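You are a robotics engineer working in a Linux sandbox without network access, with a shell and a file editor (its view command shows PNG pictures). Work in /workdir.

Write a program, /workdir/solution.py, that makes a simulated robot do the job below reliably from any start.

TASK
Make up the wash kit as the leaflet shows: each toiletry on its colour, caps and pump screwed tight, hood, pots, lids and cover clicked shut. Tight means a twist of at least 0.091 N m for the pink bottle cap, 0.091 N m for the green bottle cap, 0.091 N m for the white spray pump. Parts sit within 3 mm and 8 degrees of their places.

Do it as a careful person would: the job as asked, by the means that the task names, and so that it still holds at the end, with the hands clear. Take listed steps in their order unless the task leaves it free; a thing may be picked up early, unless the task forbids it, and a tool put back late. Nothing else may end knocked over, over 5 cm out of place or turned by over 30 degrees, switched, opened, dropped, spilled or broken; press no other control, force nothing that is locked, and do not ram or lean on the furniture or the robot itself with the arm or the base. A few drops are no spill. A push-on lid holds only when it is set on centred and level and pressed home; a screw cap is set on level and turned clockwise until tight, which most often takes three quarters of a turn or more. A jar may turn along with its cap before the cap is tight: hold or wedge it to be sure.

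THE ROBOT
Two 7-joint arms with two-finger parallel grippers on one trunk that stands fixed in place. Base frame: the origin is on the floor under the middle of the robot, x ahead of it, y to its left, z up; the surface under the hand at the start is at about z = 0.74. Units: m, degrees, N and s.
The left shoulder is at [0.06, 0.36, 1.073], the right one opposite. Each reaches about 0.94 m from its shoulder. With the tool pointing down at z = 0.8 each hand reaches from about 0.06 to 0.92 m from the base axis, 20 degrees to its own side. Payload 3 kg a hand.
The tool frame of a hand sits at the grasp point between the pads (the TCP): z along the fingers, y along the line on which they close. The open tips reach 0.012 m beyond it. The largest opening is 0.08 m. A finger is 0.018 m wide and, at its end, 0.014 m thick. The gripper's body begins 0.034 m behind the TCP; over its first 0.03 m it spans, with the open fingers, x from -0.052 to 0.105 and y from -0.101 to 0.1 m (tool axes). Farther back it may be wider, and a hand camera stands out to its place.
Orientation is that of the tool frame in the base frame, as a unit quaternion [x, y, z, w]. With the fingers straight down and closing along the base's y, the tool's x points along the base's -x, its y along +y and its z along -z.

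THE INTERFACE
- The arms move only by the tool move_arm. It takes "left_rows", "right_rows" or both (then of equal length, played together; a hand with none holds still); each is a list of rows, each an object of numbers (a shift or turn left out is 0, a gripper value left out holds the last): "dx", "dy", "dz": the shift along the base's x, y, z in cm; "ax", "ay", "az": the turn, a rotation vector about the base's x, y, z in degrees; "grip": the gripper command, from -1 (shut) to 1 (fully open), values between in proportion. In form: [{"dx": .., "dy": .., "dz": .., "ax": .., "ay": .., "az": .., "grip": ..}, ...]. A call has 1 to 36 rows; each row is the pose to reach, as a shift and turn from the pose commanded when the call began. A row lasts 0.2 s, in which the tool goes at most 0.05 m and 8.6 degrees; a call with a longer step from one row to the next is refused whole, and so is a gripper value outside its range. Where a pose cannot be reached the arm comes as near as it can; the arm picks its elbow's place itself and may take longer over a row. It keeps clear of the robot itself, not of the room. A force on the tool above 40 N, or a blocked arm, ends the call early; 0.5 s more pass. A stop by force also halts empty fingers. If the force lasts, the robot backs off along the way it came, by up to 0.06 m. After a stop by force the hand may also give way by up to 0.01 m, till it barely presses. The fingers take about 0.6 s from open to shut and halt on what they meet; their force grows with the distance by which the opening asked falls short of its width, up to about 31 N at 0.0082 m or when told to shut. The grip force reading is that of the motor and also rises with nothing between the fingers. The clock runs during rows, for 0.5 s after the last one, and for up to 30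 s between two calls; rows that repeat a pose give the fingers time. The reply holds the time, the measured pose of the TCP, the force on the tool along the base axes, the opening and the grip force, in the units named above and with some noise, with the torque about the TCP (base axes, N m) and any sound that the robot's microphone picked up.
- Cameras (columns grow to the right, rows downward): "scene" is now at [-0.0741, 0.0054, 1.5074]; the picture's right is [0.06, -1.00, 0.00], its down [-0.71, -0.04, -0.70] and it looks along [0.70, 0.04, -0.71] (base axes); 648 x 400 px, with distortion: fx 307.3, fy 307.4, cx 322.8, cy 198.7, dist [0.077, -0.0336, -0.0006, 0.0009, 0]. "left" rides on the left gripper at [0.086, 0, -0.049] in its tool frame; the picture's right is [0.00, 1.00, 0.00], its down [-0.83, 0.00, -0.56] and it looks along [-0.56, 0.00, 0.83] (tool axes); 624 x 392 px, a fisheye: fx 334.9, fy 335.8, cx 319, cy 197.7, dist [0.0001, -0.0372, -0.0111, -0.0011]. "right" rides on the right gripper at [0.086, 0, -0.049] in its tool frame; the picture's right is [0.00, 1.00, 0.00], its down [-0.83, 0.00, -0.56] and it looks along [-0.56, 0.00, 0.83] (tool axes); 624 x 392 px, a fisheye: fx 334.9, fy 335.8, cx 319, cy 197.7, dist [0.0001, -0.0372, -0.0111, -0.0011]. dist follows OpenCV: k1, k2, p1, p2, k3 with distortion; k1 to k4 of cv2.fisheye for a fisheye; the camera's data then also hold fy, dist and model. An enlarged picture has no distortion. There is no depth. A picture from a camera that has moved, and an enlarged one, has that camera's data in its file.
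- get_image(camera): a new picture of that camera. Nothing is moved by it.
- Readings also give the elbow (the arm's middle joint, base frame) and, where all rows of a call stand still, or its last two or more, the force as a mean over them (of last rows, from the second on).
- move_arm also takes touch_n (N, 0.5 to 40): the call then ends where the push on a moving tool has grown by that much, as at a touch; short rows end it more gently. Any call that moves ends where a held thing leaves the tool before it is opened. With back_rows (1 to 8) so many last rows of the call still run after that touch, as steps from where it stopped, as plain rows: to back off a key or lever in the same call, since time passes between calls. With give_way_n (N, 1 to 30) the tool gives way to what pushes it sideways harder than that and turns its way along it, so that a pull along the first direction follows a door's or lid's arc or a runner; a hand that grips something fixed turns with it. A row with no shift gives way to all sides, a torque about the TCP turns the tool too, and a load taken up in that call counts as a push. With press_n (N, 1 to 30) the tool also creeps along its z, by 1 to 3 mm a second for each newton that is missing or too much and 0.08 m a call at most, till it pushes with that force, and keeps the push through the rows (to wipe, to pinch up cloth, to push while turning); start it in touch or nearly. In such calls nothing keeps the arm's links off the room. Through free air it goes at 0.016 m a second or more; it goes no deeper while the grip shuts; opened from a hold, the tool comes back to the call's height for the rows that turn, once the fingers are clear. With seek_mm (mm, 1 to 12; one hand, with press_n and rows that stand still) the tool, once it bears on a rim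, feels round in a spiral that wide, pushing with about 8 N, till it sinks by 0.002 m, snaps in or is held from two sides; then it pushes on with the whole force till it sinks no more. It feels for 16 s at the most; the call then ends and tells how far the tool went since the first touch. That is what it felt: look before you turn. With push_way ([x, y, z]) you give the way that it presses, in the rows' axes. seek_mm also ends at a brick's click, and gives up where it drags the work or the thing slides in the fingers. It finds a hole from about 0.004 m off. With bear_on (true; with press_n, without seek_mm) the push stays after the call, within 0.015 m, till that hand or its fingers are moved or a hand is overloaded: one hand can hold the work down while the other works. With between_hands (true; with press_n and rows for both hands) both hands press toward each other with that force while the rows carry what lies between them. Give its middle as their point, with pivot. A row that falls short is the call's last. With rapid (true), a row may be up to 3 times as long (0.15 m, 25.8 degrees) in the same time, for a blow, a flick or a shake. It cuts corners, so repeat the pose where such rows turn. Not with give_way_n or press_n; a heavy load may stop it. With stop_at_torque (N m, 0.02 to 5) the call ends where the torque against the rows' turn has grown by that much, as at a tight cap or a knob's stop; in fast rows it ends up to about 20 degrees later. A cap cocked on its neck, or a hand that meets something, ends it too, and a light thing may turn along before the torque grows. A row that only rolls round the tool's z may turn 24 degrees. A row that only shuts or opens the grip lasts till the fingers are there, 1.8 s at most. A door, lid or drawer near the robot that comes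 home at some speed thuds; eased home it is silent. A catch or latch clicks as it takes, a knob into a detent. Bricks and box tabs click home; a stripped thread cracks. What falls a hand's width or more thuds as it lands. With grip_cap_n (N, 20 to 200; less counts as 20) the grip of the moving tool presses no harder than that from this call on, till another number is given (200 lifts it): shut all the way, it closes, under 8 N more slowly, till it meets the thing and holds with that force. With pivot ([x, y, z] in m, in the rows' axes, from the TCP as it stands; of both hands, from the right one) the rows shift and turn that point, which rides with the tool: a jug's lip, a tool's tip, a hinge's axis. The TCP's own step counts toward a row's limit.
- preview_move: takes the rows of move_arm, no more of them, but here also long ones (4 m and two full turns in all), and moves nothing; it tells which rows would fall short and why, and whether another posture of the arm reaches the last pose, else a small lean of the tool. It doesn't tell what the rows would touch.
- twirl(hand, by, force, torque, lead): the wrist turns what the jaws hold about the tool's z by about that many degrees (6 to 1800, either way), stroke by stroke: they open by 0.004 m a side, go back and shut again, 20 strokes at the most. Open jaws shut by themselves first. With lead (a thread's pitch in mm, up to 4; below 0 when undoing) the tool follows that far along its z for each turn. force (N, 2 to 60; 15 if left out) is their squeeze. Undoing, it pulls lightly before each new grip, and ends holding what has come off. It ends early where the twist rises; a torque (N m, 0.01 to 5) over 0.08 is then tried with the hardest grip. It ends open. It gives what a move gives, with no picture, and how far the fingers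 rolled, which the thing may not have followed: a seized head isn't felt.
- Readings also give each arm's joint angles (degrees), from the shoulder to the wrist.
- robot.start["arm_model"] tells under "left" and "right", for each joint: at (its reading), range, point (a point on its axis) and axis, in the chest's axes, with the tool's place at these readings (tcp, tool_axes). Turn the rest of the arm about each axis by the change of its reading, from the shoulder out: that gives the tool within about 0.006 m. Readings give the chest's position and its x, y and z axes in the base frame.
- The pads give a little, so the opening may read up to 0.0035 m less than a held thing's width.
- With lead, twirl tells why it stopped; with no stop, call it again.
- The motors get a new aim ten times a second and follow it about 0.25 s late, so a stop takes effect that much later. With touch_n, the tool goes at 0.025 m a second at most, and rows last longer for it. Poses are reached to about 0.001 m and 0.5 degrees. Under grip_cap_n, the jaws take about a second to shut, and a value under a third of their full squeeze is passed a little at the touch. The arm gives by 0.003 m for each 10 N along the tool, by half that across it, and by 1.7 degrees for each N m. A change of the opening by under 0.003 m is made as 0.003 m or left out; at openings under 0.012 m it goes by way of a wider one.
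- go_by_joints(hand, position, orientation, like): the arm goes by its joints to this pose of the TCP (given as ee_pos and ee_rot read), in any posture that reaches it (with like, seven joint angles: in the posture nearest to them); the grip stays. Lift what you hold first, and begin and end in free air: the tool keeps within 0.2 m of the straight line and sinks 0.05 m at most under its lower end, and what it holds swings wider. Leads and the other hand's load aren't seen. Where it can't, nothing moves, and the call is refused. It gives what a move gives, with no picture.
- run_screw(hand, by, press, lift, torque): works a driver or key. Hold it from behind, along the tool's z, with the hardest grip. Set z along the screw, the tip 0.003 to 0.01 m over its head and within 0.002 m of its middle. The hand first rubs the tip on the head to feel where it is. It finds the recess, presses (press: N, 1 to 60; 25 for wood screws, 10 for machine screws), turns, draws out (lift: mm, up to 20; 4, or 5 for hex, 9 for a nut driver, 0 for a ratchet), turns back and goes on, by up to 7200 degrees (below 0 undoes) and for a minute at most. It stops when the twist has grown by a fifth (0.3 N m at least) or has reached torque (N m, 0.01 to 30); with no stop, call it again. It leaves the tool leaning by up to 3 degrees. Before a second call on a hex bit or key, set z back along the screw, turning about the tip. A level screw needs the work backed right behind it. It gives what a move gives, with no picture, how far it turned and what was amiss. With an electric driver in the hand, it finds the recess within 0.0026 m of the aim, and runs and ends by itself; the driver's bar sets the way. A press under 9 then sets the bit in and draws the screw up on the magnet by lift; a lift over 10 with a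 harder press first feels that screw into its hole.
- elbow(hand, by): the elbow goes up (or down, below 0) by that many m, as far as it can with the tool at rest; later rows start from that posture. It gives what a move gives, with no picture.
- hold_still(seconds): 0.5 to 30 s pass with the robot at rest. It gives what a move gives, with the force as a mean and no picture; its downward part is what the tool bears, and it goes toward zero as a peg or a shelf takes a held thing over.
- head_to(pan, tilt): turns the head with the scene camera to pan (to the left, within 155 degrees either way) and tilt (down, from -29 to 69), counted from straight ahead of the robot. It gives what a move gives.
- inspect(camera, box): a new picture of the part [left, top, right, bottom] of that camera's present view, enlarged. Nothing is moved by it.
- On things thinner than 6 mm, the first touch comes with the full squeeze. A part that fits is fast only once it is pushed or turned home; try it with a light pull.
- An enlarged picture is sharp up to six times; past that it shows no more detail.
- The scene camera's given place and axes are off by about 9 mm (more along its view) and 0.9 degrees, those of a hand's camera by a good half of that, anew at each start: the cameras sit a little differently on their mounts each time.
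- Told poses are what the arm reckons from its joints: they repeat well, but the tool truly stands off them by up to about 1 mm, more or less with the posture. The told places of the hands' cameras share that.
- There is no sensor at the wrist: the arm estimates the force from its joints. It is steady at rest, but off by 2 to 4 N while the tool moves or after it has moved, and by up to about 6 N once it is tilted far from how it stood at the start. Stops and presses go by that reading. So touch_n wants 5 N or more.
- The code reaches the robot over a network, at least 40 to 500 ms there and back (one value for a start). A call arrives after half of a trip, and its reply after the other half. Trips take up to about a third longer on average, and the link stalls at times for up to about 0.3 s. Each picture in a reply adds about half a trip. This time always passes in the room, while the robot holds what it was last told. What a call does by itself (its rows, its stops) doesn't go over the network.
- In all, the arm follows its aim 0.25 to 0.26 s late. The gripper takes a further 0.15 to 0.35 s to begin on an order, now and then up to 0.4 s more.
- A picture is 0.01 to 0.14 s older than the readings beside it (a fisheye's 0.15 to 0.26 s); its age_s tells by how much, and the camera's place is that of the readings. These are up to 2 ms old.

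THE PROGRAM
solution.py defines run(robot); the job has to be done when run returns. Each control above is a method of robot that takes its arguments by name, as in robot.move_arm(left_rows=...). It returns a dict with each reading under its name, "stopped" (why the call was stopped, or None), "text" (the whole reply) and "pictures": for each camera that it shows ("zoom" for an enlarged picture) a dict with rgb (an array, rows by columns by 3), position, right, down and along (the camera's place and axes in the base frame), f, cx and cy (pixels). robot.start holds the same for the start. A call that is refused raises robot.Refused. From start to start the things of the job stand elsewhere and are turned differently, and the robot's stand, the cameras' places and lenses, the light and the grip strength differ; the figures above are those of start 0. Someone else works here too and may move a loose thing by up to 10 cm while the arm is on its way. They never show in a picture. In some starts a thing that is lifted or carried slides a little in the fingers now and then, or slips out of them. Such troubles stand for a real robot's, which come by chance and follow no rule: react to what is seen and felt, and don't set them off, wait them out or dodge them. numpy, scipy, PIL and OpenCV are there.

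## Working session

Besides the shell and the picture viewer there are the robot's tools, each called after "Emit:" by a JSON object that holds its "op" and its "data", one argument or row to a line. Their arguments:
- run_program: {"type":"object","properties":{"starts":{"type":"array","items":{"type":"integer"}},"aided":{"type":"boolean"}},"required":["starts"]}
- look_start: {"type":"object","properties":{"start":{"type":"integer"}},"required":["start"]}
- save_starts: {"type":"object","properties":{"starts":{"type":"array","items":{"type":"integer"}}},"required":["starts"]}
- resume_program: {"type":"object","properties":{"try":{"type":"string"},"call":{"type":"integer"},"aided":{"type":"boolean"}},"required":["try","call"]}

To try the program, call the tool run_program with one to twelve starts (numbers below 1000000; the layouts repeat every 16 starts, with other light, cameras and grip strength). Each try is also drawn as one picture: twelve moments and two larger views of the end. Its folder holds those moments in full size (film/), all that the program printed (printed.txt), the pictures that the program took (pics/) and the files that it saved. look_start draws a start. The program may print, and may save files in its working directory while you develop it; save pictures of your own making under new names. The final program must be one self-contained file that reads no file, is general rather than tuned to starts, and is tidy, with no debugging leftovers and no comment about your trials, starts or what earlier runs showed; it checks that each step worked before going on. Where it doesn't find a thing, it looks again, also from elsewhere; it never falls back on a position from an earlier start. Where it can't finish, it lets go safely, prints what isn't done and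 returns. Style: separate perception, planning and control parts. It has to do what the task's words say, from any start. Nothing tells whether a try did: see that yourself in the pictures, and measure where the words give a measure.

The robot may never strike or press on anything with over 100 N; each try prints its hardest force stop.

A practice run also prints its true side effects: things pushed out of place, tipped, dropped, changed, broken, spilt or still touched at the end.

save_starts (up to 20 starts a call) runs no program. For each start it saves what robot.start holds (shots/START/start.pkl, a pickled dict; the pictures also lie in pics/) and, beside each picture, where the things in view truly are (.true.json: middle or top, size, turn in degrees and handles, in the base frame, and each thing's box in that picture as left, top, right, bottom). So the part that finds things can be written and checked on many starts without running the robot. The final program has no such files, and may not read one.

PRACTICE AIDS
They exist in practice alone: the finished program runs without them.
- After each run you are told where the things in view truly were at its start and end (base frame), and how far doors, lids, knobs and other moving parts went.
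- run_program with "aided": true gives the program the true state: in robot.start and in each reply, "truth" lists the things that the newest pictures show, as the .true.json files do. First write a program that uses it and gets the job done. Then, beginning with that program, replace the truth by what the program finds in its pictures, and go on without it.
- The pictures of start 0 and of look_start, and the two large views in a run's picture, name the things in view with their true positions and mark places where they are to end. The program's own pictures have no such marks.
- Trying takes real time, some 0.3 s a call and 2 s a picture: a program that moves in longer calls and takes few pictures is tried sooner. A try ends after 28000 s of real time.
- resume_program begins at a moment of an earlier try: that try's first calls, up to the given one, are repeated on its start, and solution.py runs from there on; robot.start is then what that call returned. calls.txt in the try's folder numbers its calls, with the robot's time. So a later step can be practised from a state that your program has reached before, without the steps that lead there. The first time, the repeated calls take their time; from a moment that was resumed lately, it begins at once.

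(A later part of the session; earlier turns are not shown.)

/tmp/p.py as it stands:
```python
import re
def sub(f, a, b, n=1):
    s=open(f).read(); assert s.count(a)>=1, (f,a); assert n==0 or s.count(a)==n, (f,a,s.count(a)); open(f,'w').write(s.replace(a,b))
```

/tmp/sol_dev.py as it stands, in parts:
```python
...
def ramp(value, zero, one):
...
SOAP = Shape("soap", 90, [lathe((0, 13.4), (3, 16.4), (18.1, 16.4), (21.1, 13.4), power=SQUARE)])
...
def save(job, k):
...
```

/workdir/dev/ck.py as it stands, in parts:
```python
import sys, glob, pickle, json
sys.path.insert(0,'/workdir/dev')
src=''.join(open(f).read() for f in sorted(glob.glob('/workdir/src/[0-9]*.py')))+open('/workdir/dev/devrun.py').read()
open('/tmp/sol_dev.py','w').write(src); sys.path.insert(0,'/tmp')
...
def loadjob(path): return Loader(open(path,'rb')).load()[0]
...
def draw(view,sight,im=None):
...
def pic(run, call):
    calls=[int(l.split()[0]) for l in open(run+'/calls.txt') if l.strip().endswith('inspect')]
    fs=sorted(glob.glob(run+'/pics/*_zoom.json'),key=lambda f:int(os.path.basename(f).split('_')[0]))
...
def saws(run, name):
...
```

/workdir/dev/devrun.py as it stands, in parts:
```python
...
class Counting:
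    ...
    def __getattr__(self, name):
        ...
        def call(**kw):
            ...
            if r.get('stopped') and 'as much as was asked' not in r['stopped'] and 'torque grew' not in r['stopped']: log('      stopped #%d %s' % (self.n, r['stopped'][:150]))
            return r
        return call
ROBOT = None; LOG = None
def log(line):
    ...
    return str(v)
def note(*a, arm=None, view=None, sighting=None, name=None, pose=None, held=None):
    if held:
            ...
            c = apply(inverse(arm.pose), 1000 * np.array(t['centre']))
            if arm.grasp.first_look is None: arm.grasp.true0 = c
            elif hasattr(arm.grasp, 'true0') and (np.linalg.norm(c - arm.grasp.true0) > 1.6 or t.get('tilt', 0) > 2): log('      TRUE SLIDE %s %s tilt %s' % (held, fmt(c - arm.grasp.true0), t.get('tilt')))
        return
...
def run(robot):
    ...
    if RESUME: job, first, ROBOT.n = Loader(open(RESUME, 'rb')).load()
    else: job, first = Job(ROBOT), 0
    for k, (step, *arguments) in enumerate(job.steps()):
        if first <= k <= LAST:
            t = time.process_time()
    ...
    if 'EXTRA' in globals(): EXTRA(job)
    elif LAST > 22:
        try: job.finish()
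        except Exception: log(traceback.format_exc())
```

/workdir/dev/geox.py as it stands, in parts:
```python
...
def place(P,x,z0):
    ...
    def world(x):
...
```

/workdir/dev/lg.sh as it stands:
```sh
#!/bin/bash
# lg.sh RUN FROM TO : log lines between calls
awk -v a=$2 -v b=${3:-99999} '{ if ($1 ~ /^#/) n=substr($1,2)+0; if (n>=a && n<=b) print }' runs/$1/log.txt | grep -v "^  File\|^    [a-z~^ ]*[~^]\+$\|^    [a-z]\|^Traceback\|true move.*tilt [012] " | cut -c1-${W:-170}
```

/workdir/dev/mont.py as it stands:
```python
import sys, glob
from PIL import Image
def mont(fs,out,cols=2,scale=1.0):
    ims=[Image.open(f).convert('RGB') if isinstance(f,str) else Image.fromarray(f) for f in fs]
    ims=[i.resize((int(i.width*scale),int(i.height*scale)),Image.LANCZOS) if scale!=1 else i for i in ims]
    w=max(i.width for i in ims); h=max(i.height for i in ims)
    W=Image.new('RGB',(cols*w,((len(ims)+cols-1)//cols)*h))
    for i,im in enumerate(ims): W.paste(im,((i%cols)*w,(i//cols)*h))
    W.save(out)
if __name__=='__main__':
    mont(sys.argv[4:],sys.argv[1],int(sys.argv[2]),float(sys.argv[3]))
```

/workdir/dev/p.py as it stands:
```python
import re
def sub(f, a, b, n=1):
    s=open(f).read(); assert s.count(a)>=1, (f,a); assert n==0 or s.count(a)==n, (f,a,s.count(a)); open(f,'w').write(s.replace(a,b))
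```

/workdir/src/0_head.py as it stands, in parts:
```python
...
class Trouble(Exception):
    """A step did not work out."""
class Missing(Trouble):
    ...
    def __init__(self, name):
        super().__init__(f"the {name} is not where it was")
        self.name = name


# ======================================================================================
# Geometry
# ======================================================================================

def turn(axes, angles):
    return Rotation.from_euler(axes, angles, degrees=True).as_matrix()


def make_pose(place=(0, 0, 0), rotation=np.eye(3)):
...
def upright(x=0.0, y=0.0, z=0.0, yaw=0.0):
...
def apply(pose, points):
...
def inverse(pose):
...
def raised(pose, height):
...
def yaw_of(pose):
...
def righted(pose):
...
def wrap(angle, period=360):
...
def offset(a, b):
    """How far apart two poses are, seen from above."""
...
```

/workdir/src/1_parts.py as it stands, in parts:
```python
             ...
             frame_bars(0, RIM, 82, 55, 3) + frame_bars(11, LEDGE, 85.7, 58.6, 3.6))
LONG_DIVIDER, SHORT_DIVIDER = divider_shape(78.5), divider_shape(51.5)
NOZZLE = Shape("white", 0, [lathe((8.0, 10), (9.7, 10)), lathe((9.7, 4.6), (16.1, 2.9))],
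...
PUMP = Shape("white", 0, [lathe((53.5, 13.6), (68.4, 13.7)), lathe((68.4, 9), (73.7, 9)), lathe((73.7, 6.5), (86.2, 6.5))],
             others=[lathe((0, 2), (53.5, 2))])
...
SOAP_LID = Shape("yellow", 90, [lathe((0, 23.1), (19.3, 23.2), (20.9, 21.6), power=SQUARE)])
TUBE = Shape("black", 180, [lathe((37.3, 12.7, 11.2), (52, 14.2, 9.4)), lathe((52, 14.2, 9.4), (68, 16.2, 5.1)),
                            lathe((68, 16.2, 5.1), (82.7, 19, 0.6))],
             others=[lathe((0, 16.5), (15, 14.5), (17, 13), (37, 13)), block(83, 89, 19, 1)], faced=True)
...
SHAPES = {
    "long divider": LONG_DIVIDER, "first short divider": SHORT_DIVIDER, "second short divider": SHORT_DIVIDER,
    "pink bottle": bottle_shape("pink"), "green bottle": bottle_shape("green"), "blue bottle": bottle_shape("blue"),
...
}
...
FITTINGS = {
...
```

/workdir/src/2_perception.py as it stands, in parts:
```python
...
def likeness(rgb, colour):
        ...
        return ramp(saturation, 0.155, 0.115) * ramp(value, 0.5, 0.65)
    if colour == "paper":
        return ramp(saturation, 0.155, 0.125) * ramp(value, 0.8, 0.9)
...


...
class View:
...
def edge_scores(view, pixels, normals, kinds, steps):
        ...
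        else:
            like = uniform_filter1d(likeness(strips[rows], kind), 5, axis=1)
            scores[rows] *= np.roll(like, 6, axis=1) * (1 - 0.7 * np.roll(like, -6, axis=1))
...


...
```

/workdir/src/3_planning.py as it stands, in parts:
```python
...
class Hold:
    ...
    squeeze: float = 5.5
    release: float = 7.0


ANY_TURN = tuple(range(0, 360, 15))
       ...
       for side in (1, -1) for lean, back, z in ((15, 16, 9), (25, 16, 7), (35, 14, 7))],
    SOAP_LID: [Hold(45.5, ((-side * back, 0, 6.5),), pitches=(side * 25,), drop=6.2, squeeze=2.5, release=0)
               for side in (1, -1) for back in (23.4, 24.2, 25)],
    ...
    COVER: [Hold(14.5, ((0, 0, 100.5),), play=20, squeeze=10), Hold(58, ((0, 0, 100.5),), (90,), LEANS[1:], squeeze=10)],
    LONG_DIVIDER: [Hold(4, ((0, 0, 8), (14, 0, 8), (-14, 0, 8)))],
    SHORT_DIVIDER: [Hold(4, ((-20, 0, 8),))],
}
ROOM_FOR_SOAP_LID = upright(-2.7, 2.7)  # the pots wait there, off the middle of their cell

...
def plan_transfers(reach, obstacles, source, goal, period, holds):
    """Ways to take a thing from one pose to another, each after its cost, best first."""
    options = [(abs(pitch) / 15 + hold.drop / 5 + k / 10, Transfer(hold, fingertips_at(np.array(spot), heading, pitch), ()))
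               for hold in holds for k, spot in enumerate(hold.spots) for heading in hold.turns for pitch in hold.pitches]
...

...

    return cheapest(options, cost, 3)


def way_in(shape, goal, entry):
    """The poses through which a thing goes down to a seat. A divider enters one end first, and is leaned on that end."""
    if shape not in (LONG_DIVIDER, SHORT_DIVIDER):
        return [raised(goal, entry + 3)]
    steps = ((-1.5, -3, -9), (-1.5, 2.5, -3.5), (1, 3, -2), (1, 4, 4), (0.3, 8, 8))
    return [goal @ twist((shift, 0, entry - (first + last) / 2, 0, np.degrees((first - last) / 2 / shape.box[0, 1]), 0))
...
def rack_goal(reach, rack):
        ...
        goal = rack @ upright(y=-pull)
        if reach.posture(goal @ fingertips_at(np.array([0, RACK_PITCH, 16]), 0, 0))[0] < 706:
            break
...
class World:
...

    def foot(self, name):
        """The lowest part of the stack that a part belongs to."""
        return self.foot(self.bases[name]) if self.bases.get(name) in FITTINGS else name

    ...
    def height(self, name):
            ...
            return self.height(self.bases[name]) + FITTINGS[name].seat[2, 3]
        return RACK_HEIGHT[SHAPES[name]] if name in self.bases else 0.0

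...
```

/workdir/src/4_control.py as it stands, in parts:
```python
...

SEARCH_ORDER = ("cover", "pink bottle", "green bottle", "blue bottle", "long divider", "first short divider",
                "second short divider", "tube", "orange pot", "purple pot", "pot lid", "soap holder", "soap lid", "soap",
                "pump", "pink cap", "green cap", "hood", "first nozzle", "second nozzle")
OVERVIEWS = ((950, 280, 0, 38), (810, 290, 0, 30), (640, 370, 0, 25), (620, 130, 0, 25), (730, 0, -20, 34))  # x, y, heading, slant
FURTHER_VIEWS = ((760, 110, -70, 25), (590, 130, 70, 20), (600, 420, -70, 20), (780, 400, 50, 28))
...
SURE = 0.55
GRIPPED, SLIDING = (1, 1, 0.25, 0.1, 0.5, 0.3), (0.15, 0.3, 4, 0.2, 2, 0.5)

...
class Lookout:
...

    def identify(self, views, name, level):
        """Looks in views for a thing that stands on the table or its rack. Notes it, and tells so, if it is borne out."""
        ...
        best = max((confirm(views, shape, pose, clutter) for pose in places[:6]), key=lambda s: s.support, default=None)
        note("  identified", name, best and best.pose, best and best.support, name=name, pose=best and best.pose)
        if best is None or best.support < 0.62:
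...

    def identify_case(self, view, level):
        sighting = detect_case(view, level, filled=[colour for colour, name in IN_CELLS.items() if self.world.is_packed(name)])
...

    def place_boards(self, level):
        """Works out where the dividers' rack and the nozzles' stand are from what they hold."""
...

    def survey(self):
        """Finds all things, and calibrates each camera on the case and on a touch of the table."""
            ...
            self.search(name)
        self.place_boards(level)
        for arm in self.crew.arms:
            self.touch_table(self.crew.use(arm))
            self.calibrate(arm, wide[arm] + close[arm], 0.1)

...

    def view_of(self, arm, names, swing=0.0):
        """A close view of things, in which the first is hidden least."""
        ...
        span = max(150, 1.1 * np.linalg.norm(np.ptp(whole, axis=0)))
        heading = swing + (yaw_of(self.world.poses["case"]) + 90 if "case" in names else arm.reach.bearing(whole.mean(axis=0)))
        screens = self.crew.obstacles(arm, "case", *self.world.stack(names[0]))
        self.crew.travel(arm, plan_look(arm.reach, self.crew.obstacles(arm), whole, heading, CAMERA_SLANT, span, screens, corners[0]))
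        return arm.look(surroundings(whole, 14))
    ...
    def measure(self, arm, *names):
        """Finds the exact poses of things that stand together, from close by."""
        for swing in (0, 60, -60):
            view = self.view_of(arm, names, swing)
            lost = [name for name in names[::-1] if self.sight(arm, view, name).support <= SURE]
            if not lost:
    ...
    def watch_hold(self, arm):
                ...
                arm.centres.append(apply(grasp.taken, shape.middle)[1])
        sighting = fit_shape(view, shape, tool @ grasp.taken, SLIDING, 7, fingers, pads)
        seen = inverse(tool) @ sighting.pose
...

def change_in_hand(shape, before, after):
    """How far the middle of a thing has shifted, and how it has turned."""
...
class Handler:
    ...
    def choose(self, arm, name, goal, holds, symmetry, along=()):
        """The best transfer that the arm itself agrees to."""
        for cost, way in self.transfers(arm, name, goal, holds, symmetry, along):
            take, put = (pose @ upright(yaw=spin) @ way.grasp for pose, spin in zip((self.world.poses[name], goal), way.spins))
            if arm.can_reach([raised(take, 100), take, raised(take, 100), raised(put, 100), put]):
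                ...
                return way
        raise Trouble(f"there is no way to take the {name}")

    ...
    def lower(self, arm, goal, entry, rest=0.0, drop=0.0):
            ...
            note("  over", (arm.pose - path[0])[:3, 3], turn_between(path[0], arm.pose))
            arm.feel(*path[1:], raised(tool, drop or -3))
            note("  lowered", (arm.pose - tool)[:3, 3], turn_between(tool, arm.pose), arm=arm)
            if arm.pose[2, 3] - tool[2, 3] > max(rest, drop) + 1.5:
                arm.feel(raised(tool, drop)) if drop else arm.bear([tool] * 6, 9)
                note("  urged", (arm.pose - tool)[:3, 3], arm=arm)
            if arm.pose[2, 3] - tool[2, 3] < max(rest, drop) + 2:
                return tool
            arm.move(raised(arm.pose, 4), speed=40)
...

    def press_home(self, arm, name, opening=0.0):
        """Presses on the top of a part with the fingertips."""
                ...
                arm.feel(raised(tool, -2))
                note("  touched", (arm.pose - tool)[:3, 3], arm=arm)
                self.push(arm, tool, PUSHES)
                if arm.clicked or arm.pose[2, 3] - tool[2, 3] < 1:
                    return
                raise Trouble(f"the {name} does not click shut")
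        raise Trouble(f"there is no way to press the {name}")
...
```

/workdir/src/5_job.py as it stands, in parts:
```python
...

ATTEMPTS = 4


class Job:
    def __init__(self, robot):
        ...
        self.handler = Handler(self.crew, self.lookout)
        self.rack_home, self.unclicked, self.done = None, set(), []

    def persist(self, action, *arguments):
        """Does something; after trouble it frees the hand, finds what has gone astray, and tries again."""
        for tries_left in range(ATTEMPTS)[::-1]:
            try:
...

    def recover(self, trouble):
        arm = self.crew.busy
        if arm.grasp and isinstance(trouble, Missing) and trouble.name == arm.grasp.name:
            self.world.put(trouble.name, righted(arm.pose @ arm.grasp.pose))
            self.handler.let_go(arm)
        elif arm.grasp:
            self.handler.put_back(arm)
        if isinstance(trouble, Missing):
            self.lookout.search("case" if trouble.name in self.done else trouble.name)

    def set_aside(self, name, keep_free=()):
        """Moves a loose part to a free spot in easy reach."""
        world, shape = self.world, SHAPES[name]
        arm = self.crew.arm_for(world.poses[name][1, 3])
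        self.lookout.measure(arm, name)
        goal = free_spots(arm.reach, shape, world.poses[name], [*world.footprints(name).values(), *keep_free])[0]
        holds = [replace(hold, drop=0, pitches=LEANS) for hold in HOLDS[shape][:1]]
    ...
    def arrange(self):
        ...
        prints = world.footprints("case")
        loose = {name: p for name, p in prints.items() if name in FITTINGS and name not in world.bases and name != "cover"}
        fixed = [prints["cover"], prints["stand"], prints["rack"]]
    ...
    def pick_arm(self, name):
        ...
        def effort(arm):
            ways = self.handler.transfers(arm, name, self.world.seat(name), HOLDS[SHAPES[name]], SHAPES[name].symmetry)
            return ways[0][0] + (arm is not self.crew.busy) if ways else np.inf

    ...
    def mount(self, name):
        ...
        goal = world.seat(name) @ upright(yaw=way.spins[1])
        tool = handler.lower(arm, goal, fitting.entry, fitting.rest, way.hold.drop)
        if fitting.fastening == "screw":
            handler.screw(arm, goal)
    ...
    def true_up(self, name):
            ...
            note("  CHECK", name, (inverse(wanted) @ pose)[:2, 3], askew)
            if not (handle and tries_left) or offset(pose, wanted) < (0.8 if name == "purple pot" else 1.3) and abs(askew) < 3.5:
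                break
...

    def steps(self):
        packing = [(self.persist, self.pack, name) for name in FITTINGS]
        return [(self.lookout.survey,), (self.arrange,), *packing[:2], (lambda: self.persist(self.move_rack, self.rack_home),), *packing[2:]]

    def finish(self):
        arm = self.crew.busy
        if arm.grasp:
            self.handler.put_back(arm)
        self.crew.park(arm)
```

```bash
cd /workdir; cat > /tmp/e.py <<'E'
import sys; sys.path.insert(0,'/workdir/dev')
from p import sub
def between(f,a,b,new):
    s=open(f).read(); i=s.index(a); j=s.index(b,i); open(f,'w').write(s[:i]+new+s[j:])
f='src/4_control.py'
between(f,'SEARCH_ORDER = ','OVERVIEWS =','''SEARCH_ORDER = ("cover", "pink bottle", "green bottle", "blue bottle", "rack", "stand", "tube", "orange pot", "purple pot",
                "pot lid", "soap holder", "soap lid", "soap", "pink cap", "green cap", "hood")
''')
sub(f,'''GRIPPED, SLIDING = (1, 1, 0.25, 0.1, 0.5, 0.3), (0.15, 0.3, 4, 0.2, 2, 0.5)''','''GRIPPED, SLIDING, STILL = (1, 1, 0.25, 0.1, 0.5, 0.3), (0.15, 0.3, 4, 0.2, 2, 0.5), (0.02,) * 6''')
between(f,'    def identify(self','    def identify_case','''    def on_table(self, views, name, level):
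        """The ways in which views may show a part standing on the table: (support, poses, bases)."""
        shape, along = SHAPES[name], [name, *self.world.riders(name)]
        clutter, taken = self.world.cloud("cover", *along), self.world.footprints(*along).values()
        places = [pose for pose in candidates(views, shape, level) if all(floor_gap(footprint(shape, pose), other) > -3 for other in taken)]
        return [(s.support, {name: s.pose}, {name: None}) for s in (confirm(views, shape, pose, clutter) for pose in places[:6])]

    def on_board(self, views, board, level):
        """The ways in which views may show a board with the parts that are still on it."""
        known = self.world.poses.get(board)
        slots = {name: slot for name, slot in BOARDS[board].items() if self.world.bases.get(name, board) == board}
        clutter, options = self.world.cloud("cover", board, *slots), []
        for pose in board_candidates(views, slots, level, [] if known is None else [yaw_of(known)]):
            if known is None or abs(wrap(yaw_of(pose) - yaw_of(known))) < 90:
                sightings = {name: confirm(views, SHAPES[name], pose @ slot, clutter) for name, slot in slots.items()}
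                supports = [sighting.support for sighting in sightings.values()]
                options.append(((np.mean(supports) + min(supports)) / 2,
                                {board: pose, **{name: s.pose for name, s in sightings.items()}}, dict.fromkeys(slots, board)))
        return options

    def identify(self, views, name, level):
        """Looks in views for a part or a board. Notes it, and tells so, if it is borne out."""
        board = name if name in BOARDS else self.world.bases.get(name)
        options = self.on_board(views, board, level) if board in BOARDS else []
        if name not in BOARDS and SHAPES[name] is not PUMP:
            options += self.on_table(views, name, level)
        support, poses, bases = max(options, key=lambda option: option[0], default=(0, {}, {}))
        note("  identified", name, poses.get(name), support, name=name, pose=poses.get(name))
        if support > 0.6:
            self.world.bases.update(bases)
            for part, pose in poses.items():
                self.world.put(part, pose)
        return support > 0.6

''')
between(f,'    def place_boards','    def survey','')
sub(f,'        self.place_boards(level)\n','')
sub(f,'wide[arm] + close[arm], 0.1)','wide[arm] + close[arm], 0)')
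between(f,'        sighting = fit_shape(view, shape, tool @ grasp.taken, SLIDING','def change_in_hand','''            grasp.first_look = inverse(tool) @ fit_shape(view, shape, tool @ grasp.taken, SLIDING, 2, fingers, pads).pose
            note(arm=arm, held=grasp.name, first=True)
            return
        still, slid = (fit_shape(view, shape, tool @ grasp.first_look, sigma, span, fingers, pads) for sigma, span in ((STILL, 0.5), (SLIDING, 7)))
        shift, tip = change_in_hand(shape, grasp.first_look, inverse(tool) @ slid.pose)
        note(arm=arm, held=grasp.name)
        note("  carried", grasp.name, still.support, slid.support, shift, tip, view=view, sighting=slid)
        if slid.support > max(0.45, still.support + 0.15) and np.linalg.norm(shift) > 1.5 and shape not in DIVIDERS:
            note("  SLID")
            grasp.pose = inverse(tool) @ slid.pose @ inverse(grasp.first_look) @ grasp.taken


''')
sub(f,'''    def view_of(self, arm, names, swing=0.0):''','''    def view_of(self, arm, names, swing=0.0, slant=CAMERA_SLANT):''')
sub(f,'''whole, heading, CAMERA_SLANT, span''','''whole, heading, slant, span''')
sub(f,'''        heading = swing + (yaw_of(self.world.poses["case"]) + 90 if "case" in names else arm.reach.bearing(whole.mean(axis=0)))''',
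'''        in_case = names[0] == "case" or self.world.is_packed(names[0])
        heading = swing + (yaw_of(self.world.poses["case"]) + 90 if in_case else arm.reach.bearing(whole.mean(axis=0)))''')
sub(f,'''        for swing in (0, 60, -60):
            view = self.view_of(arm, names, swing)
''','''        sunken = names == ("soap holder",) and self.world.is_packed("soap holder")
        for swing in (0, 60, -60):
            view = self.view_of(arm, names, swing + 180 * sunken, 12 if sunken else CAMERA_SLANT)
''')
sub(f,'''        raise Trouble(f"there is no way to take the {name}")''','''        raise Blocked(name)''')
sub('src/1_parts.py','LONG_DIVIDER, SHORT_DIVIDER = divider','DIVIDERS = LONG_DIVIDER, SHORT_DIVIDER = divider')
sub('src/0_head.py','''        self.name = name

''','''        self.name = name


class Blocked(Trouble):
    """No hand can get at a thing."""

    def __init__(self, name):
        super().__init__(f"there is no way to take the {name}")
        self.name = name

''')
f='src/3_planning.py'
sub(f,'shape not in (LONG_DIVIDER, SHORT_DIVIDER)','shape not in DIVIDERS')
sub(f,'((-1.5, -3, -9), (-1.5, 2.5, -3.5), (1, 3, -2), (1, 4, 4), (0.3, 8, 8))','((-1.7, -5, -16), (-1.7, 5, -6), (0.7, 5.5, -5), (1, 6.5, 6.5), (0.3, 9, 9))')
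sub(f,'[Hold(4, ((-20, 0, 8),))]','[Hold(4, ((-15, 0, 8), (15, 0, 8), (-30, 0, 8), (30, 0, 8)), pitches=(0, 15, -15))]')
sub(f,'[Hold(4, ((0, 0, 8), (14, 0, 8), (-14, 0, 8)))]','[Hold(4, ((0, 0, 8), (14, 0, 8), (-14, 0, 8)), pitches=(0, 15, -15))]')
between(f,'    SOAP_LID: [','    TUBE:','''    SOAP_LID: [Hold(45.5, ((-side * back, 0, 7.3),), pitches=(side * 15, side * 22), drop=5, squeeze=3, release=0, risk=1.5 * (back - 19))
               for side in (1, -1) for back in (19, 20.5, 22, 23.5, 25)],
''')
sub(f,'    release: float = 7.0\n','    release: float = 7.0\n    risk: float = 0.0\n')
sub(f,'hold.drop / 5 + k / 10,','hold.drop / 5 + hold.risk + k / 2,')
sub(f,'upright(-2.7, 2.7)','upright(-3.2, 3.2)')
sub(f,'np.array([0, RACK_PITCH, 16])','apply(BOARDS["rack"]["long divider"], (0, 0, 8))')
sub(f,'''        return self.foot(self.bases[name]) if self.bases.get(name) in FITTINGS else name''','''        return self.foot(self.bases[name]) if self.bases.get(name) in FITTINGS and name != "soap" else name''')
sub(f,'''        """The lowest part of the stack that a part belongs to."""''','''        """The lowest part of the stack that a part belongs to; the soap lies loose in its holder."""''')
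sub(f,'''        return RACK_HEIGHT[SHAPES[name]] if name in self.bases else 0.0''','''        return BOARDS[self.bases[name]][name][2, 3] if self.bases.get(name) else 0.0''')
f='src/5_job.py'
sub(f,'name not in world.bases and name != "cover"','not world.bases.get(name) and name != "cover"')
f='dev/devrun.py'
sub(f,'held=None):','held=None, first=False):')
sub(f,'if arm.grasp.first_look is None: arm.grasp.true0 = c','if first: arm.grasp.true0 = c')
sub(f,"np.linalg.norm(c - arm.grasp.true0) > 1.6","np.linalg.norm(c - arm.grasp.true0) > 2.2")
sub(f,"            return r\n","            if name == 'preview_move' and any('fall short' in k for k in r): log('      preview #%d %s' % (self.n, ' '.join(r['text'].split())[:420]))\n            return r\n")
E
python3 /tmp/e.py; grep -n "RACK_HEIGHT\|RACK_PITCH" src/*.py; cat > /tmp/a.py <<'E'
import sys,time; sys.path.insert(0,'/workdir/dev')
from ck import *
for s in range(3,11):
    run='runs/035_start%d'%s
    job=loadjob(run+'/ck01.pkl'); old=job.world
    calls=[int(l.split()[0]) for l in open(run+'/calls.txt') if l.strip().endswith('inspect')]
    views=[View(pic(run,c),job.crew.right.camera) for c in calls[:5]]+[View(pic(run,c),job.crew.left.camera) for c in calls[13:18]]
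    w=World(); w.scenery=old.scenery; w.put('case',old.poses['case']); job.lookout.world=w
    t=time.time(); print('start',s)
    import sol_dev; lines=[]; sol_dev.log=lines.append
    for name in SEARCH_ORDER: job.lookout.identify(views,name,739.3)
    print('  ',[l.split('identified ')[1] for l in lines if 'rack' in l or 'stand' in l], 'min %.2f'%min(float(l.split()[-1]) for l in lines),'t %.0f'%(time.time()-t),[n for n in old.poses if n not in w.poses or offset(w.poses[n],old.poses[n])>3 and 'short' not in n and 'nozzle' not in n])
E
python3 /tmp/a.py
```

```text
start 3Traceback (most recent call last):
  File "/tmp/a.py", line 11, in <module>
    for name in SEARCH_ORDER: job.lookout.identify(views,name,739.3)
                              ~~~~~~~~~~~~~~~~~~~~^^^^^^^^^^^^^^^^^^
  File "/tmp/sol_dev.py", line 1335, in identify
    self.world.put(part, pose)
    ~~~~~~~~~~~~~~^^^^^^^^^^^^
  File "/tmp/sol_dev.py", line 1065, in put
    self.poses[part] = righted(change @ self.poses[part])
                                        ~~~~~~~~~~^^^^^^
KeyError: 'long divider'
```

```bash
cd /workdir; cat > /tmp/e.py <<'E'
import sys; sys.path.insert(0,'/workdir/dev')
from p import sub
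sub('src/4_control.py','''            self.world.bases.update(bases)
''','''            self.world.poses, self.world.bases = poses | self.world.poses, self.world.bases | bases
''')
E
python3 /tmp/e.py; python3 /tmp/a.py
```

```text
start 3
   ['rack (813.5 272.1 739.3 y-84.7) 0.89', 'stand (701.5 -296.4 739.3 y-98.8) 0.88'] min 0.00 t 27 ['soap']
start 4
   ['rack (812.9 331.0 739.2 y-98.1) 0.92', 'stand (685.3 -294.4 739.3 y-75.8) 0.88'] min 0.83 t 27 []
start 5
   ['rack (813.8 263.3 739.2 y-94.3) 0.86', 'stand (689.4 -276.3 739.3 y-84.9) 0.92'] min 0.80 t 26 []
start 6
   ['rack (823.6 257.9 739.2 y-91.9) 0.83', 'stand (687.6 -297.5 739.3 y-93.4) 0.87'] min 0.81 t 22 []
start 7
   ['rack (845.5 325.8 739.3 y-100.6) 0.82', 'stand (714.6 -225.7 739.3 y-105.4) 0.92'] min 0.81 t 24 []
start 8
   ['rack (859.4 157.8 739.3 y-89.3) 0.83', 'stand (672.8 -304.2 739.3 y-92.5) 0.68'] min 0.68 t 20 ['long divider', 'pump', 'rack', 'stand']
start 9
   ['rack (798.6 246.8 739.3 y-85.1) 0.89', 'stand (728.6 -336.9 739.3 y-91.8) 0.91'] min 0.81 t 24 []
start 10
   ['rack (817.1 239.5 739.2 y-93.5) 0.84', 'stand (675.5 -301.2 739.4 y-83.2) 0.67'] min 0.67 t 23 ['pump', 'stand']
```

```bash
cd /workdir; grep -h "identified soap \|search" runs/035_start3/log.txt | head -5;  grep -h "identified.*div" runs/035_start8/log.txt | head -3; cat > /tmp/a.py <<'E'
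import sys,time; sys.path.insert(0,'/workdir/dev')
from ck import *
ims=[]
for s,st in ((10,upright(675.5,-301.2,739.3,-83.2)),(8,upright(672.8,-304.2,739.3,-92.5))):
    run='runs/035_start%d'%s
    job=loadjob(run+'/ck01.pkl'); old=job.world
    calls=[int(l.split()[0]) for l in open(run+'/calls.txt') if l.strip().endswith('inspect')]
    views=[View(pic(run,c),job.crew.right.camera) for c in calls[:5]]
    pose=st@BOARDS['stand']['pump']
    for v in views:
        if v.holds(v.project(apply(pose,PUMP.corners))).mean()>.75:
            si=fit_shape(v,PUMP,pose,standing(PUMP,2),3); print(s,si.support)
            c=v.project(apply(pose,PUMP.middle)).astype(int); im=draw(v,si)
            im=cv2.copyMakeBorder(im,80,80,80,80,0)[c[1]:c[1]+160,c[0]:c[0]+160]; ims.append(cv2.resize(im,(400,400)))
Image.fromarray(np.hstack(ims[:4])).save('pics/m.png')
E
python3 /tmp/a.py
```

```text
#53   identified soap holder (694.1 244.5 738.9 y-105.8) 0.96 ERR [1.1 0.5] 0
#53   identified soap lid (808.7 -180.5 739.2 y-60.8) 0.95
#53   identified soap None None
#55   search soap
#55   identified soap None None
#53   identified long divider (902.3 159.9 744.6 y-89.5) 0.78 ERR [0.3 1.9] -1
#53   identified first short divider (863.9 158.5 744.6 y-88.3) 0.80 ERR [1.9 1.5] 1
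#53   identified second short divider (822.1 158.1 744.6 y-89.4) 0.80 ERR [0.1 1.1] -0
10 0.5411190986633301
10 0.49343958497047424
8 0.5150012969970703
8 0.5397118330001831
```

View /workdir/pics/m.png

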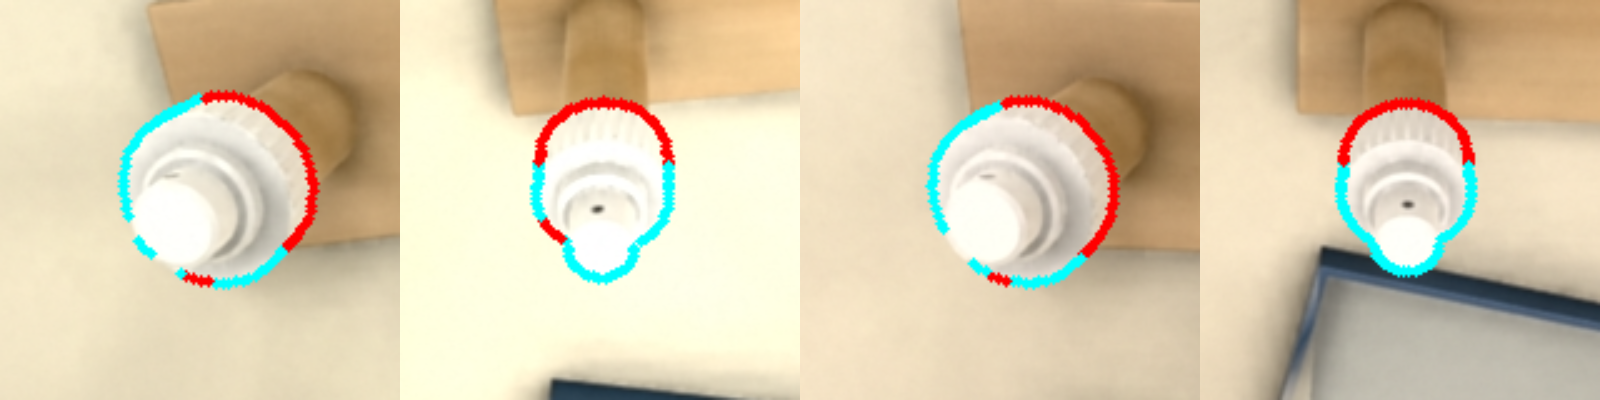

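```bash
cd /workdir; cat > /tmp/e.py <<'E'
import sys; sys.path.insert(0,'/workdir/dev')
from p import sub
f='src/2_perception.py'
sub(f,'''    if colour == "paper":''','''    if colour == "pale":
        return ramp(saturation, 0.3, 0.1) * ramp(value, 0.35, 0.55)
    if colour == "paper":''')
sub(f,'likeness(strips[rows], kind), 5','likeness(strips[rows], "pale" if kind == "white" else kind), 5')
E
python3 /tmp/e.py; cat > /tmp/a.py <<'E'
import sys,time; sys.path.insert(0,'/workdir/dev')
from ck import *
ims=[]
for s,st in ((10,upright(675.5,-301.2,739.3,-83.2)),(8,upright(672.8,-304.2,739.3,-92.5))):
    run='runs/035_start%d'%s
    job=loadjob(run+'/ck01.pkl'); old=job.world
    calls=[int(l.split()[0]) for l in open(run+'/calls.txt') if l.strip().endswith('inspect')]
    views=[View(pic(run,c),job.crew.right.camera) for c in calls[:5]]
    pose=st@BOARDS['stand']['pump']
    for v in views:
        if v.holds(v.project(apply(pose,PUMP.corners))).mean()>.75:
            si=fit_shape(v,PUMP,pose,standing(PUMP,2),3); print(s,si.support)
for s in (4,5,10):
    run='runs/035_start%d'%s; job=loadjob(run+'/ck01.pkl'); out=[]
    for n in ('pump','nozzle'):
      for call,name,pose,sup in saws(run,n)[:12]:
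        v=View(pic(run,call),job.crew.right.camera); sh=SHAPES[name]; si=fit_shape(v,sh,pose,standing(sh),5)
        out.append('%s%d:%.2f>%.2f(%.1f)'%(n[0],call,sup,si.support,offset(si.pose,pose)))
    print(s,*out)
run='runs/035_start3'; job=loadjob(run+'/ck01.pkl'); pose=job.world.poses['soap']
calls=[int(l.split()[0]) for l in open(run+'/calls.txt') if l.strip().endswith('inspect')]
for c in calls[13:18]+calls[26:28]:
    v=View(pic(run,c),job.crew.left.camera)
    if v.holds(v.project(apply(pose,SOAP.corners))).mean()>.75:
        si=fit_shape(v,SOAP,pose,standing(SOAP,2),3); 
        q=v.project(apply(pose,(0,0,21))).astype(int); print(c,si.support,cv2.cvtColor(v.image,cv2.COLOR_RGB2HSV)[q[1],q[0]],v.picture['rgb'][q[1],q[0]])
        ims.append(cv2.resize(cv2.copyMakeBorder(draw(v,si),80,80,80,80,0)[q[1]:q[1]+160,q[0]:q[0]+160],(300,300)))
Image.fromarray(np.hstack(ims)).save('pics/m.png')
E
python3 /tmp/a.py
```

```text
10 0.9891994595527649
10 0.5455686450004578
8 0.9832730293273926
8 0.8988171815872192
4 p385:0.91>0.98(0.0) p388:0.85>0.93(0.1) p435:1.00>0.98(0.1) p438:0.94>0.99(0.2) p447:1.00>0.98(0.1) p598:1.00>0.99(0.1) p610:0.99>0.97(0.0) n340:0.82>1.00(0.2) n343:0.84>1.00(0.1) n359:1.00>1.00(0.0) n363:0.79>1.00(0.1) n366:0.82>1.00(0.0) n381:1.00>1.00(0.0) n449:0.98>1.00(0.1) n461:1.00>1.00(0.1) n533:1.00>1.00(0.0) n545:1.00>0.98(0.1)
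5 p302:0.96>0.99(0.0) p305:0.88>0.96(0.1) p360:0.98>0.92(0.1) p363:0.96>0.99(0.2) p372:0.98>0.94(0.0) p375:0.96>0.99(0.2) p384:0.99>0.93(0.0) p531:1.00>1.00(0.0) p543:1.00>0.97(0.1) n257:0.89>1.00(0.2) n260:0.87>1.00(0.3) n276:1.00>0.96(0.0) n280:0.87>1.00(0.2) n283:0.83>1.00(0.1) n298:1.00>1.00(0.0) n386:1.00>1.00(0.2) n398:1.00>0.98(0.1) n445:1.00>1.00(0.2) n457:0.99>0.93(0.1)
10 n220:0.92>0.25(10.2) n224:0.92>0.24(10.2) n228:0.92>0.26(10.3) n232:0.91>0.22(10.0)
33 0.907366931438446 [355.15   0.03   0.98] [255 231 223]
57 1.0 [358.54   0.12   1.11] [255 211 204]
```

View /workdir/pics/m.png

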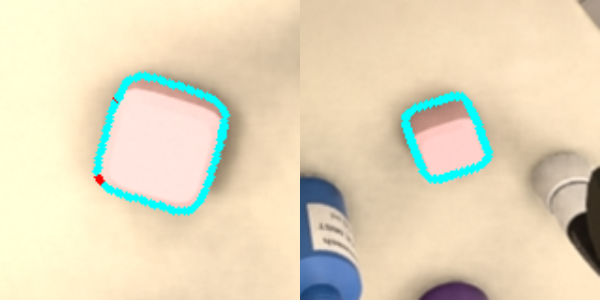

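```bash
cd /workdir; cat > /tmp/e.py <<'E'
import sys; sys.path.insert(0,'/workdir/dev')
from p import sub
def between(f,a,b,new):
    s=open(f).read(); i=s.index(a); j=s.index(b,i) if b else len(s); open(f,'w').write(s[:i]+new+s[j:])
between('src/0_head.py','class Blocked','# =====','''class Blocked(Trouble):
    """A hand cannot get at a thing. remedy: the loose part that has to stand elsewhere, if there is one."""

    def __init__(self, name, remedy):
        super().__init__(f"there is no way to take the {name}")
        self.name, self.remedy = name, remedy


''')
f='src/3_planning.py'
sub(f,'''    def foot(self, name):''','''    def loose(self):
        """The small parts that stand on the table by themselves."""
        return [name for name in FITTINGS if not self.bases.get(name) and name != "cover"]

    def foot(self, name):''')
sub(f,'return cheapest(options, cost, 3)','return cheapest(options, cost, 4)')
f='src/4_control.py'
between(f,'        for cost, way in self.transfers(arm, name, goal, holds, symmetry, along):','            take, put =','''        ways = self.transfers(arm, name, goal, holds, symmetry, along)
        for cost, way in ways:
''')
sub(f,'''        raise Blocked(name)''','''        gaps = {part: offset(self.world.poses[part], self.world.poses[name]) for part in self.world.loose() if part != name}
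        near = [] if ways else sorted((part for part in gaps if gaps[part] < 170), key=gaps.get)
        in_the_way = [part for part in near if self.transfers(arm, name, goal, holds, symmetry, [*along, part])]
        raise Blocked(name, next(iter(in_the_way + [name] * (name in self.world.loose()) + near), None))''')
sub(f,'''                note("  touched", (arm.pose - tool)[:3, 3], arm=arm)
''','''                note("  touched", (arm.pose - tool)[:3, 3], arm=arm)
                for radius in (2.5, 4.0):
                    if arm.pose[2, 3] - tool[2, 3] > 2.8:
                        self.rub(arm, tool, radius)
''')
sub(f,'''    def press_home(self''','''    def rub(self, arm, tool, radius):
        """Moves a lid that lies askew round in a spiral under a light push, so that it drops into place."""
        steps = np.linspace(0, 1, 32)
        spiral = [upright(*radius * min(1, 3 * s, 6 - 6 * s) * turn("z", 900 * s)[:2, 0]) @ tool for s in steps]
        arm.bear([tool] * 2 + spiral + [tool] * 2, 5)
        note("  rubbed", (arm.pose - tool)[:3, 3], arm=arm)

    def press_home(self''')
f='src/5_job.py'
between(f,'    def recover(self','    def set_aside','''    def recover(self, trouble):
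        world, arm, name = self.world, self.crew.busy, getattr(trouble, "name", None)
        if arm.grasp and isinstance(trouble, Missing) and name == arm.grasp.name:
            fallen = righted(arm.pose @ arm.grasp.pose)
            self.handler.let_go(arm)
            if world.is_packed(name):
                return
            world.put(name, fallen)
        elif arm.grasp:
            self.handler.put_back(arm)
        if isinstance(trouble, Missing):
            self.lookout.search("case" if name in self.done else name)
        elif isinstance(trouble, Blocked) and trouble.remedy:
            self.persist(self.set_aside, trouble.remedy, [footprint(SHAPES[name], world.poses[name]) + 40], attempts=2)

''')
sub(f,'''    def persist(self, action, *arguments):''','''    def persist(self, action, *arguments, attempts=5):''')
sub(f,'range(ATTEMPTS)','range(attempts)')
sub(f,'ATTEMPTS = 4\n\n\n','')
sub(f,'''        loose = {name: p for name, p in prints.items() if name in FITTINGS and not world.bases.get(name) and name != "cover"}''','''        loose = {name: prints[name] for name in world.loose()}''')
sub(f,'''            return ways[0][0] + (arm is not self.crew.busy) if ways else np.inf''','''            return ways[0][0] + (arm is not self.crew.busy) if ways else 1000 - arm.reach.sign * self.world.poses[name][1, 3]''')
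sub(f,'''        tool = handler.lower(arm, goal, fitting.entry, fitting.rest, way.hold.drop)
''','''        tool = handler.lower(arm, goal, fitting.entry, fitting.rest, way.hold.drop)
''')
sub(f,'''self.rack_home, self.unclicked, self.done = None, set(), []''','''self.rack_home, self.unclicked, self.done, self.amiss = None, set(), [], {}''')
sub(f,'''            if not (handle and tries_left) or offset''','''            self.amiss[foot] = name != "purple pot" and (offset(pose, wanted) > 3 or abs(askew) > 8)
            if not (handle and tries_left) or offset''')
between(f,'    def steps(self)',None,'''    def steps(self):
        """The leaflet's order. The rack goes back once the long divider is off it; all is looked over before the cover goes on."""
        packing = [(self.persist, self.pack, name) for name in FITTINGS]
        review = [(self.persist, self.true_up, name) for name in ("pink cap", "green cap", "hood", "tube")]
        rack_back = (lambda: self.persist(self.move_rack, self.rack_home),)
        return [(self.lookout.survey,), (self.arrange,), *packing[:2], rack_back, *packing[2:-1], *review, packing[-1]]

    def withdraw(self):
        """Frees the hand that worked last, and takes it clear."""
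        arm = self.crew.busy
        if arm.grasp:
            self.handler.put_back(arm)
        arm.move(raised(arm.aim, 60), speed=100)
        self.crew.park(arm)


def run(robot):
    job = Job(robot)
    for steps in (job.steps(), [(job.withdraw,)]):
        try:
            for step, *arguments in steps:
                step(*arguments)
        except (Trouble, robot.Refused) as trouble:
            print(f"Stopped: {trouble}.")
    left = [name for name in FITTINGS if name not in job.done or job.amiss.get(name)]
    print(f"Not done: {', '.join(left)}." if left else "The wash kit is made up.")
''')
f='src/4_control.py'
sub(f,'''            arm.feel(*path[1:], raised(tool, drop or -3))
''','''            try:
                arm.feel(*path[1:], raised(tool, drop or -3))
            except Missing:
                if drop and arm.pose[2, 3] - tool[2, 3] < entry:
                    return tool
                raise
''')
f='dev/devrun.py'
sub(f,'job.finish()','job.withdraw(); print("amiss", [n for n in job.amiss if job.amiss[n]], "left", [n for n in FITTINGS if n not in job.done])')
sub(f,'LAST > 22','LAST > 30')
sub(f,"    else: job, first = Job(ROBOT), 0\n","    else: job, first = Job(ROBOT), 0\n    job.__dict__.setdefault('amiss', {})\n")
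E
python3 /tmp/e.py; ./mk.sh 99 runs/035_start5/ck20.pkl
```

```text
(no output)
```

Emit:
{"op": "resume_program", "data": {
  "try": "runs/035_start5",
  "call": 739,
  "aided": true
}}

```text
start 5: the program ran to its end; ended at 1290 s after 74 calls; force stops 0; side effects: none; picture: runs/036_start5/film.png
truly, at the start (base frame, m): grey wash case middle [0.754, 0.005, 0.752], turned -94.0 degrees; long divider middle [0.854, 0.261, 0.757], turned -94.0 degrees; short divider middle [0.814, 0.264, 0.757], turned -94.0 degrees; short divider middle [0.774, 0.266, 0.757], turned -94.0 degrees; pink travel bottle middle [0.638, 0.065, 0.777], turned -109.0 degrees; white bottle nozzle middle [0.684, -0.207, 0.756], turned -85.0 degrees; green travel bottle middle [0.706, 0.239, 0.777], turned -96.0 degrees; white bottle nozzle middle [0.689, -0.265, 0.756], turned -85.0 degrees; blue spray bottle middle [0.691, 0.332, 0.777], turned -96.0 degrees; orange cream pot middle [0.669, 0.157, 0.753], turned -104.0 degrees; yellow soap holder middle [0.591, 0.235, 0.748], turned -97.0 degrees; small soap cake middle [0.579, 0.325, 0.75], turned -73.0 degrees; small black tube middle [0.657, 0.463, 0.784], turned -43.0 degrees; pink bottle cap middle [0.553, -0.251, 0.752], turned -105.0 degrees; green bottle cap middle [0.638, -0.038, 0.752], turned -87.0 degrees; white spray pump middle [0.696, -0.343, 0.795], turned -85.0 degrees
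truly, at the end (base frame, m): grey wash case middle [0.674, 0.003, 0.752], turned -91.0 degrees; long divider middle [0.674, 0.004, 0.753], turned -91.0 degrees; short divider middle [0.675, 0.031, 0.753], turned -1.0 degrees; short divider middle [0.673, -0.023, 0.753], turned -1.0 degrees; pink travel bottle middle [0.702, 0.056, 0.781], turned -92.0 degrees; white bottle nozzle middle [0.702, 0.003, 0.819], turned -65.0 degrees; green travel bottle middle [0.702, 0.003, 0.781], turned -89.0 degrees; white bottle nozzle middle [0.701, 0.056, 0.819], turned -47.0 degrees; blue spray bottle middle [0.7, -0.051, 0.781], turned -90.0 degrees; orange cream pot middle [0.652, 0.061, 0.757], turned 89.0 degrees; yellow soap holder middle [0.647, 0.004, 0.752], turned -92.0 degrees; small soap cake middle [0.647, 0.004, 0.758], turned -7.0 degrees; small black tube middle [0.647, -0.052, 0.788], turned -91.0 degrees; pink bottle cap middle [0.702, 0.056, 0.819], turned -90.0 degrees; green bottle cap middle [0.702, 0.003, 0.819], turned -70.0 degrees; white spray pump middle [0.7, -0.051, 0.796], turned -55.0 degrees
FAILED step 20 ['soap lid'] <run_path>.Trouble: the soap lid is nowhere to be seen
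amiss [] left ['soap lid', 'pot lid', 'cover']
```

```bash
cd /workdir; W=330 dev/lg.sh 036_start5 0 | grep -v "search\|identified" | head -60
```

```text
#742   saw soap holder (645.3 4.7 742.0 y-97.8) 0.75 moved [-2.0 1.4 -0.0] -1.49 ERR [-1.7 0.7] -6
#744   saw soap lid (781.6 -184.0 738.5 y-56.2) 1.00 moved [0.1 0.2 0.4] 0.39
#745   plan soap lid right 23.06 take [123.8 -22.0 0.0] put [172.2 -22.0 0.0] at [24.7 0.0 22.7] drop 5
#747   saw soap lid (782.0 -184.3 738.8 y-56.4) 1.00 moved [0.4 -0.3 0.8] -0.19
#750   took soap lid error [0.3 0.1 0.6] 20.40 | w43.4 f[1.8 -3.0 0.0] 
#751   in hand soap lid 1.00 [1.4 -0.0 0.7] [-0.1 0.0 0.3]
#753   carried soap lid 0.94 0.87 [-0.5 -0.1 0.5] [0.0 -1.5 -0.1]
#754   saw soap holder (645.3 4.7 742.0 y-97.8) 0.00 moved [0.0 0.0 0.0] 0.00 ERR [-1.7 0.7] -6
#755   over [-0.1 0.2 -0.1] [-0.1 0.1 -0.3]
#756   lowered [0.0 0.5 12.1] [-0.0 0.0 -0.1] | w43.1 f[2.6 -1.2 0.4] touch
#757   urged [-0.3 -0.0 11.7] | w43.1 f[2.0 -1.2 -0.2] touch
#759   over [-0.3 -0.0 0.1] [0.2 -0.1 -0.2]
#760   lowered [-0.3 0.6 11.6] [0.3 -0.4 -0.2] | w42.8 f[3.0 -0.1 2.0] touch
#761   urged [0.0 -0.2 11.2] | w42.5 f[2.2 -1.5 1.5] touch
      stopped #765 stopped in row 1 (right hand): the held thing left the tool; the commanded pose is now the measured one
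#765 TROUBLE the soap lid is not where it was | w42.5 f[2.1 -2.5 0.1] 
<run_path>.Missing: the soap lid is not where it was

During handling of the above exception, another exception occurred:

<run_path>.Trouble: the soap lid is nowhere to be seen
```

```bash
cd /workdir; ls runs/036_start5/fit07[4-7]*; python3 dev/mont.py pics/m.png 3 0.7 runs/036_start5/fit0742.jpg runs/036_start5/fit0751.jpg runs/036_start5/fit0753.jpg runs/036_start5/fit0769.jpg runs/036_start5/fit0771.jpg runs/036_start5/fit0773.jpg
```

```text
runs/036_start5/fit0742.jpg
runs/036_start5/fit0744.jpg
runs/036_start5/fit0747.jpg
runs/036_start5/fit0751.jpg
runs/036_start5/fit0753.jpg
runs/036_start5/fit0754.jpg
runs/036_start5/fit0769.jpg
runs/036_start5/fit0771.jpg
runs/036_start5/fit0773.jpg
runs/036_start5/fit0775.jpg
runs/036_start5/fit0777.jpg
runs/036_start5/fit0779.jpg
```

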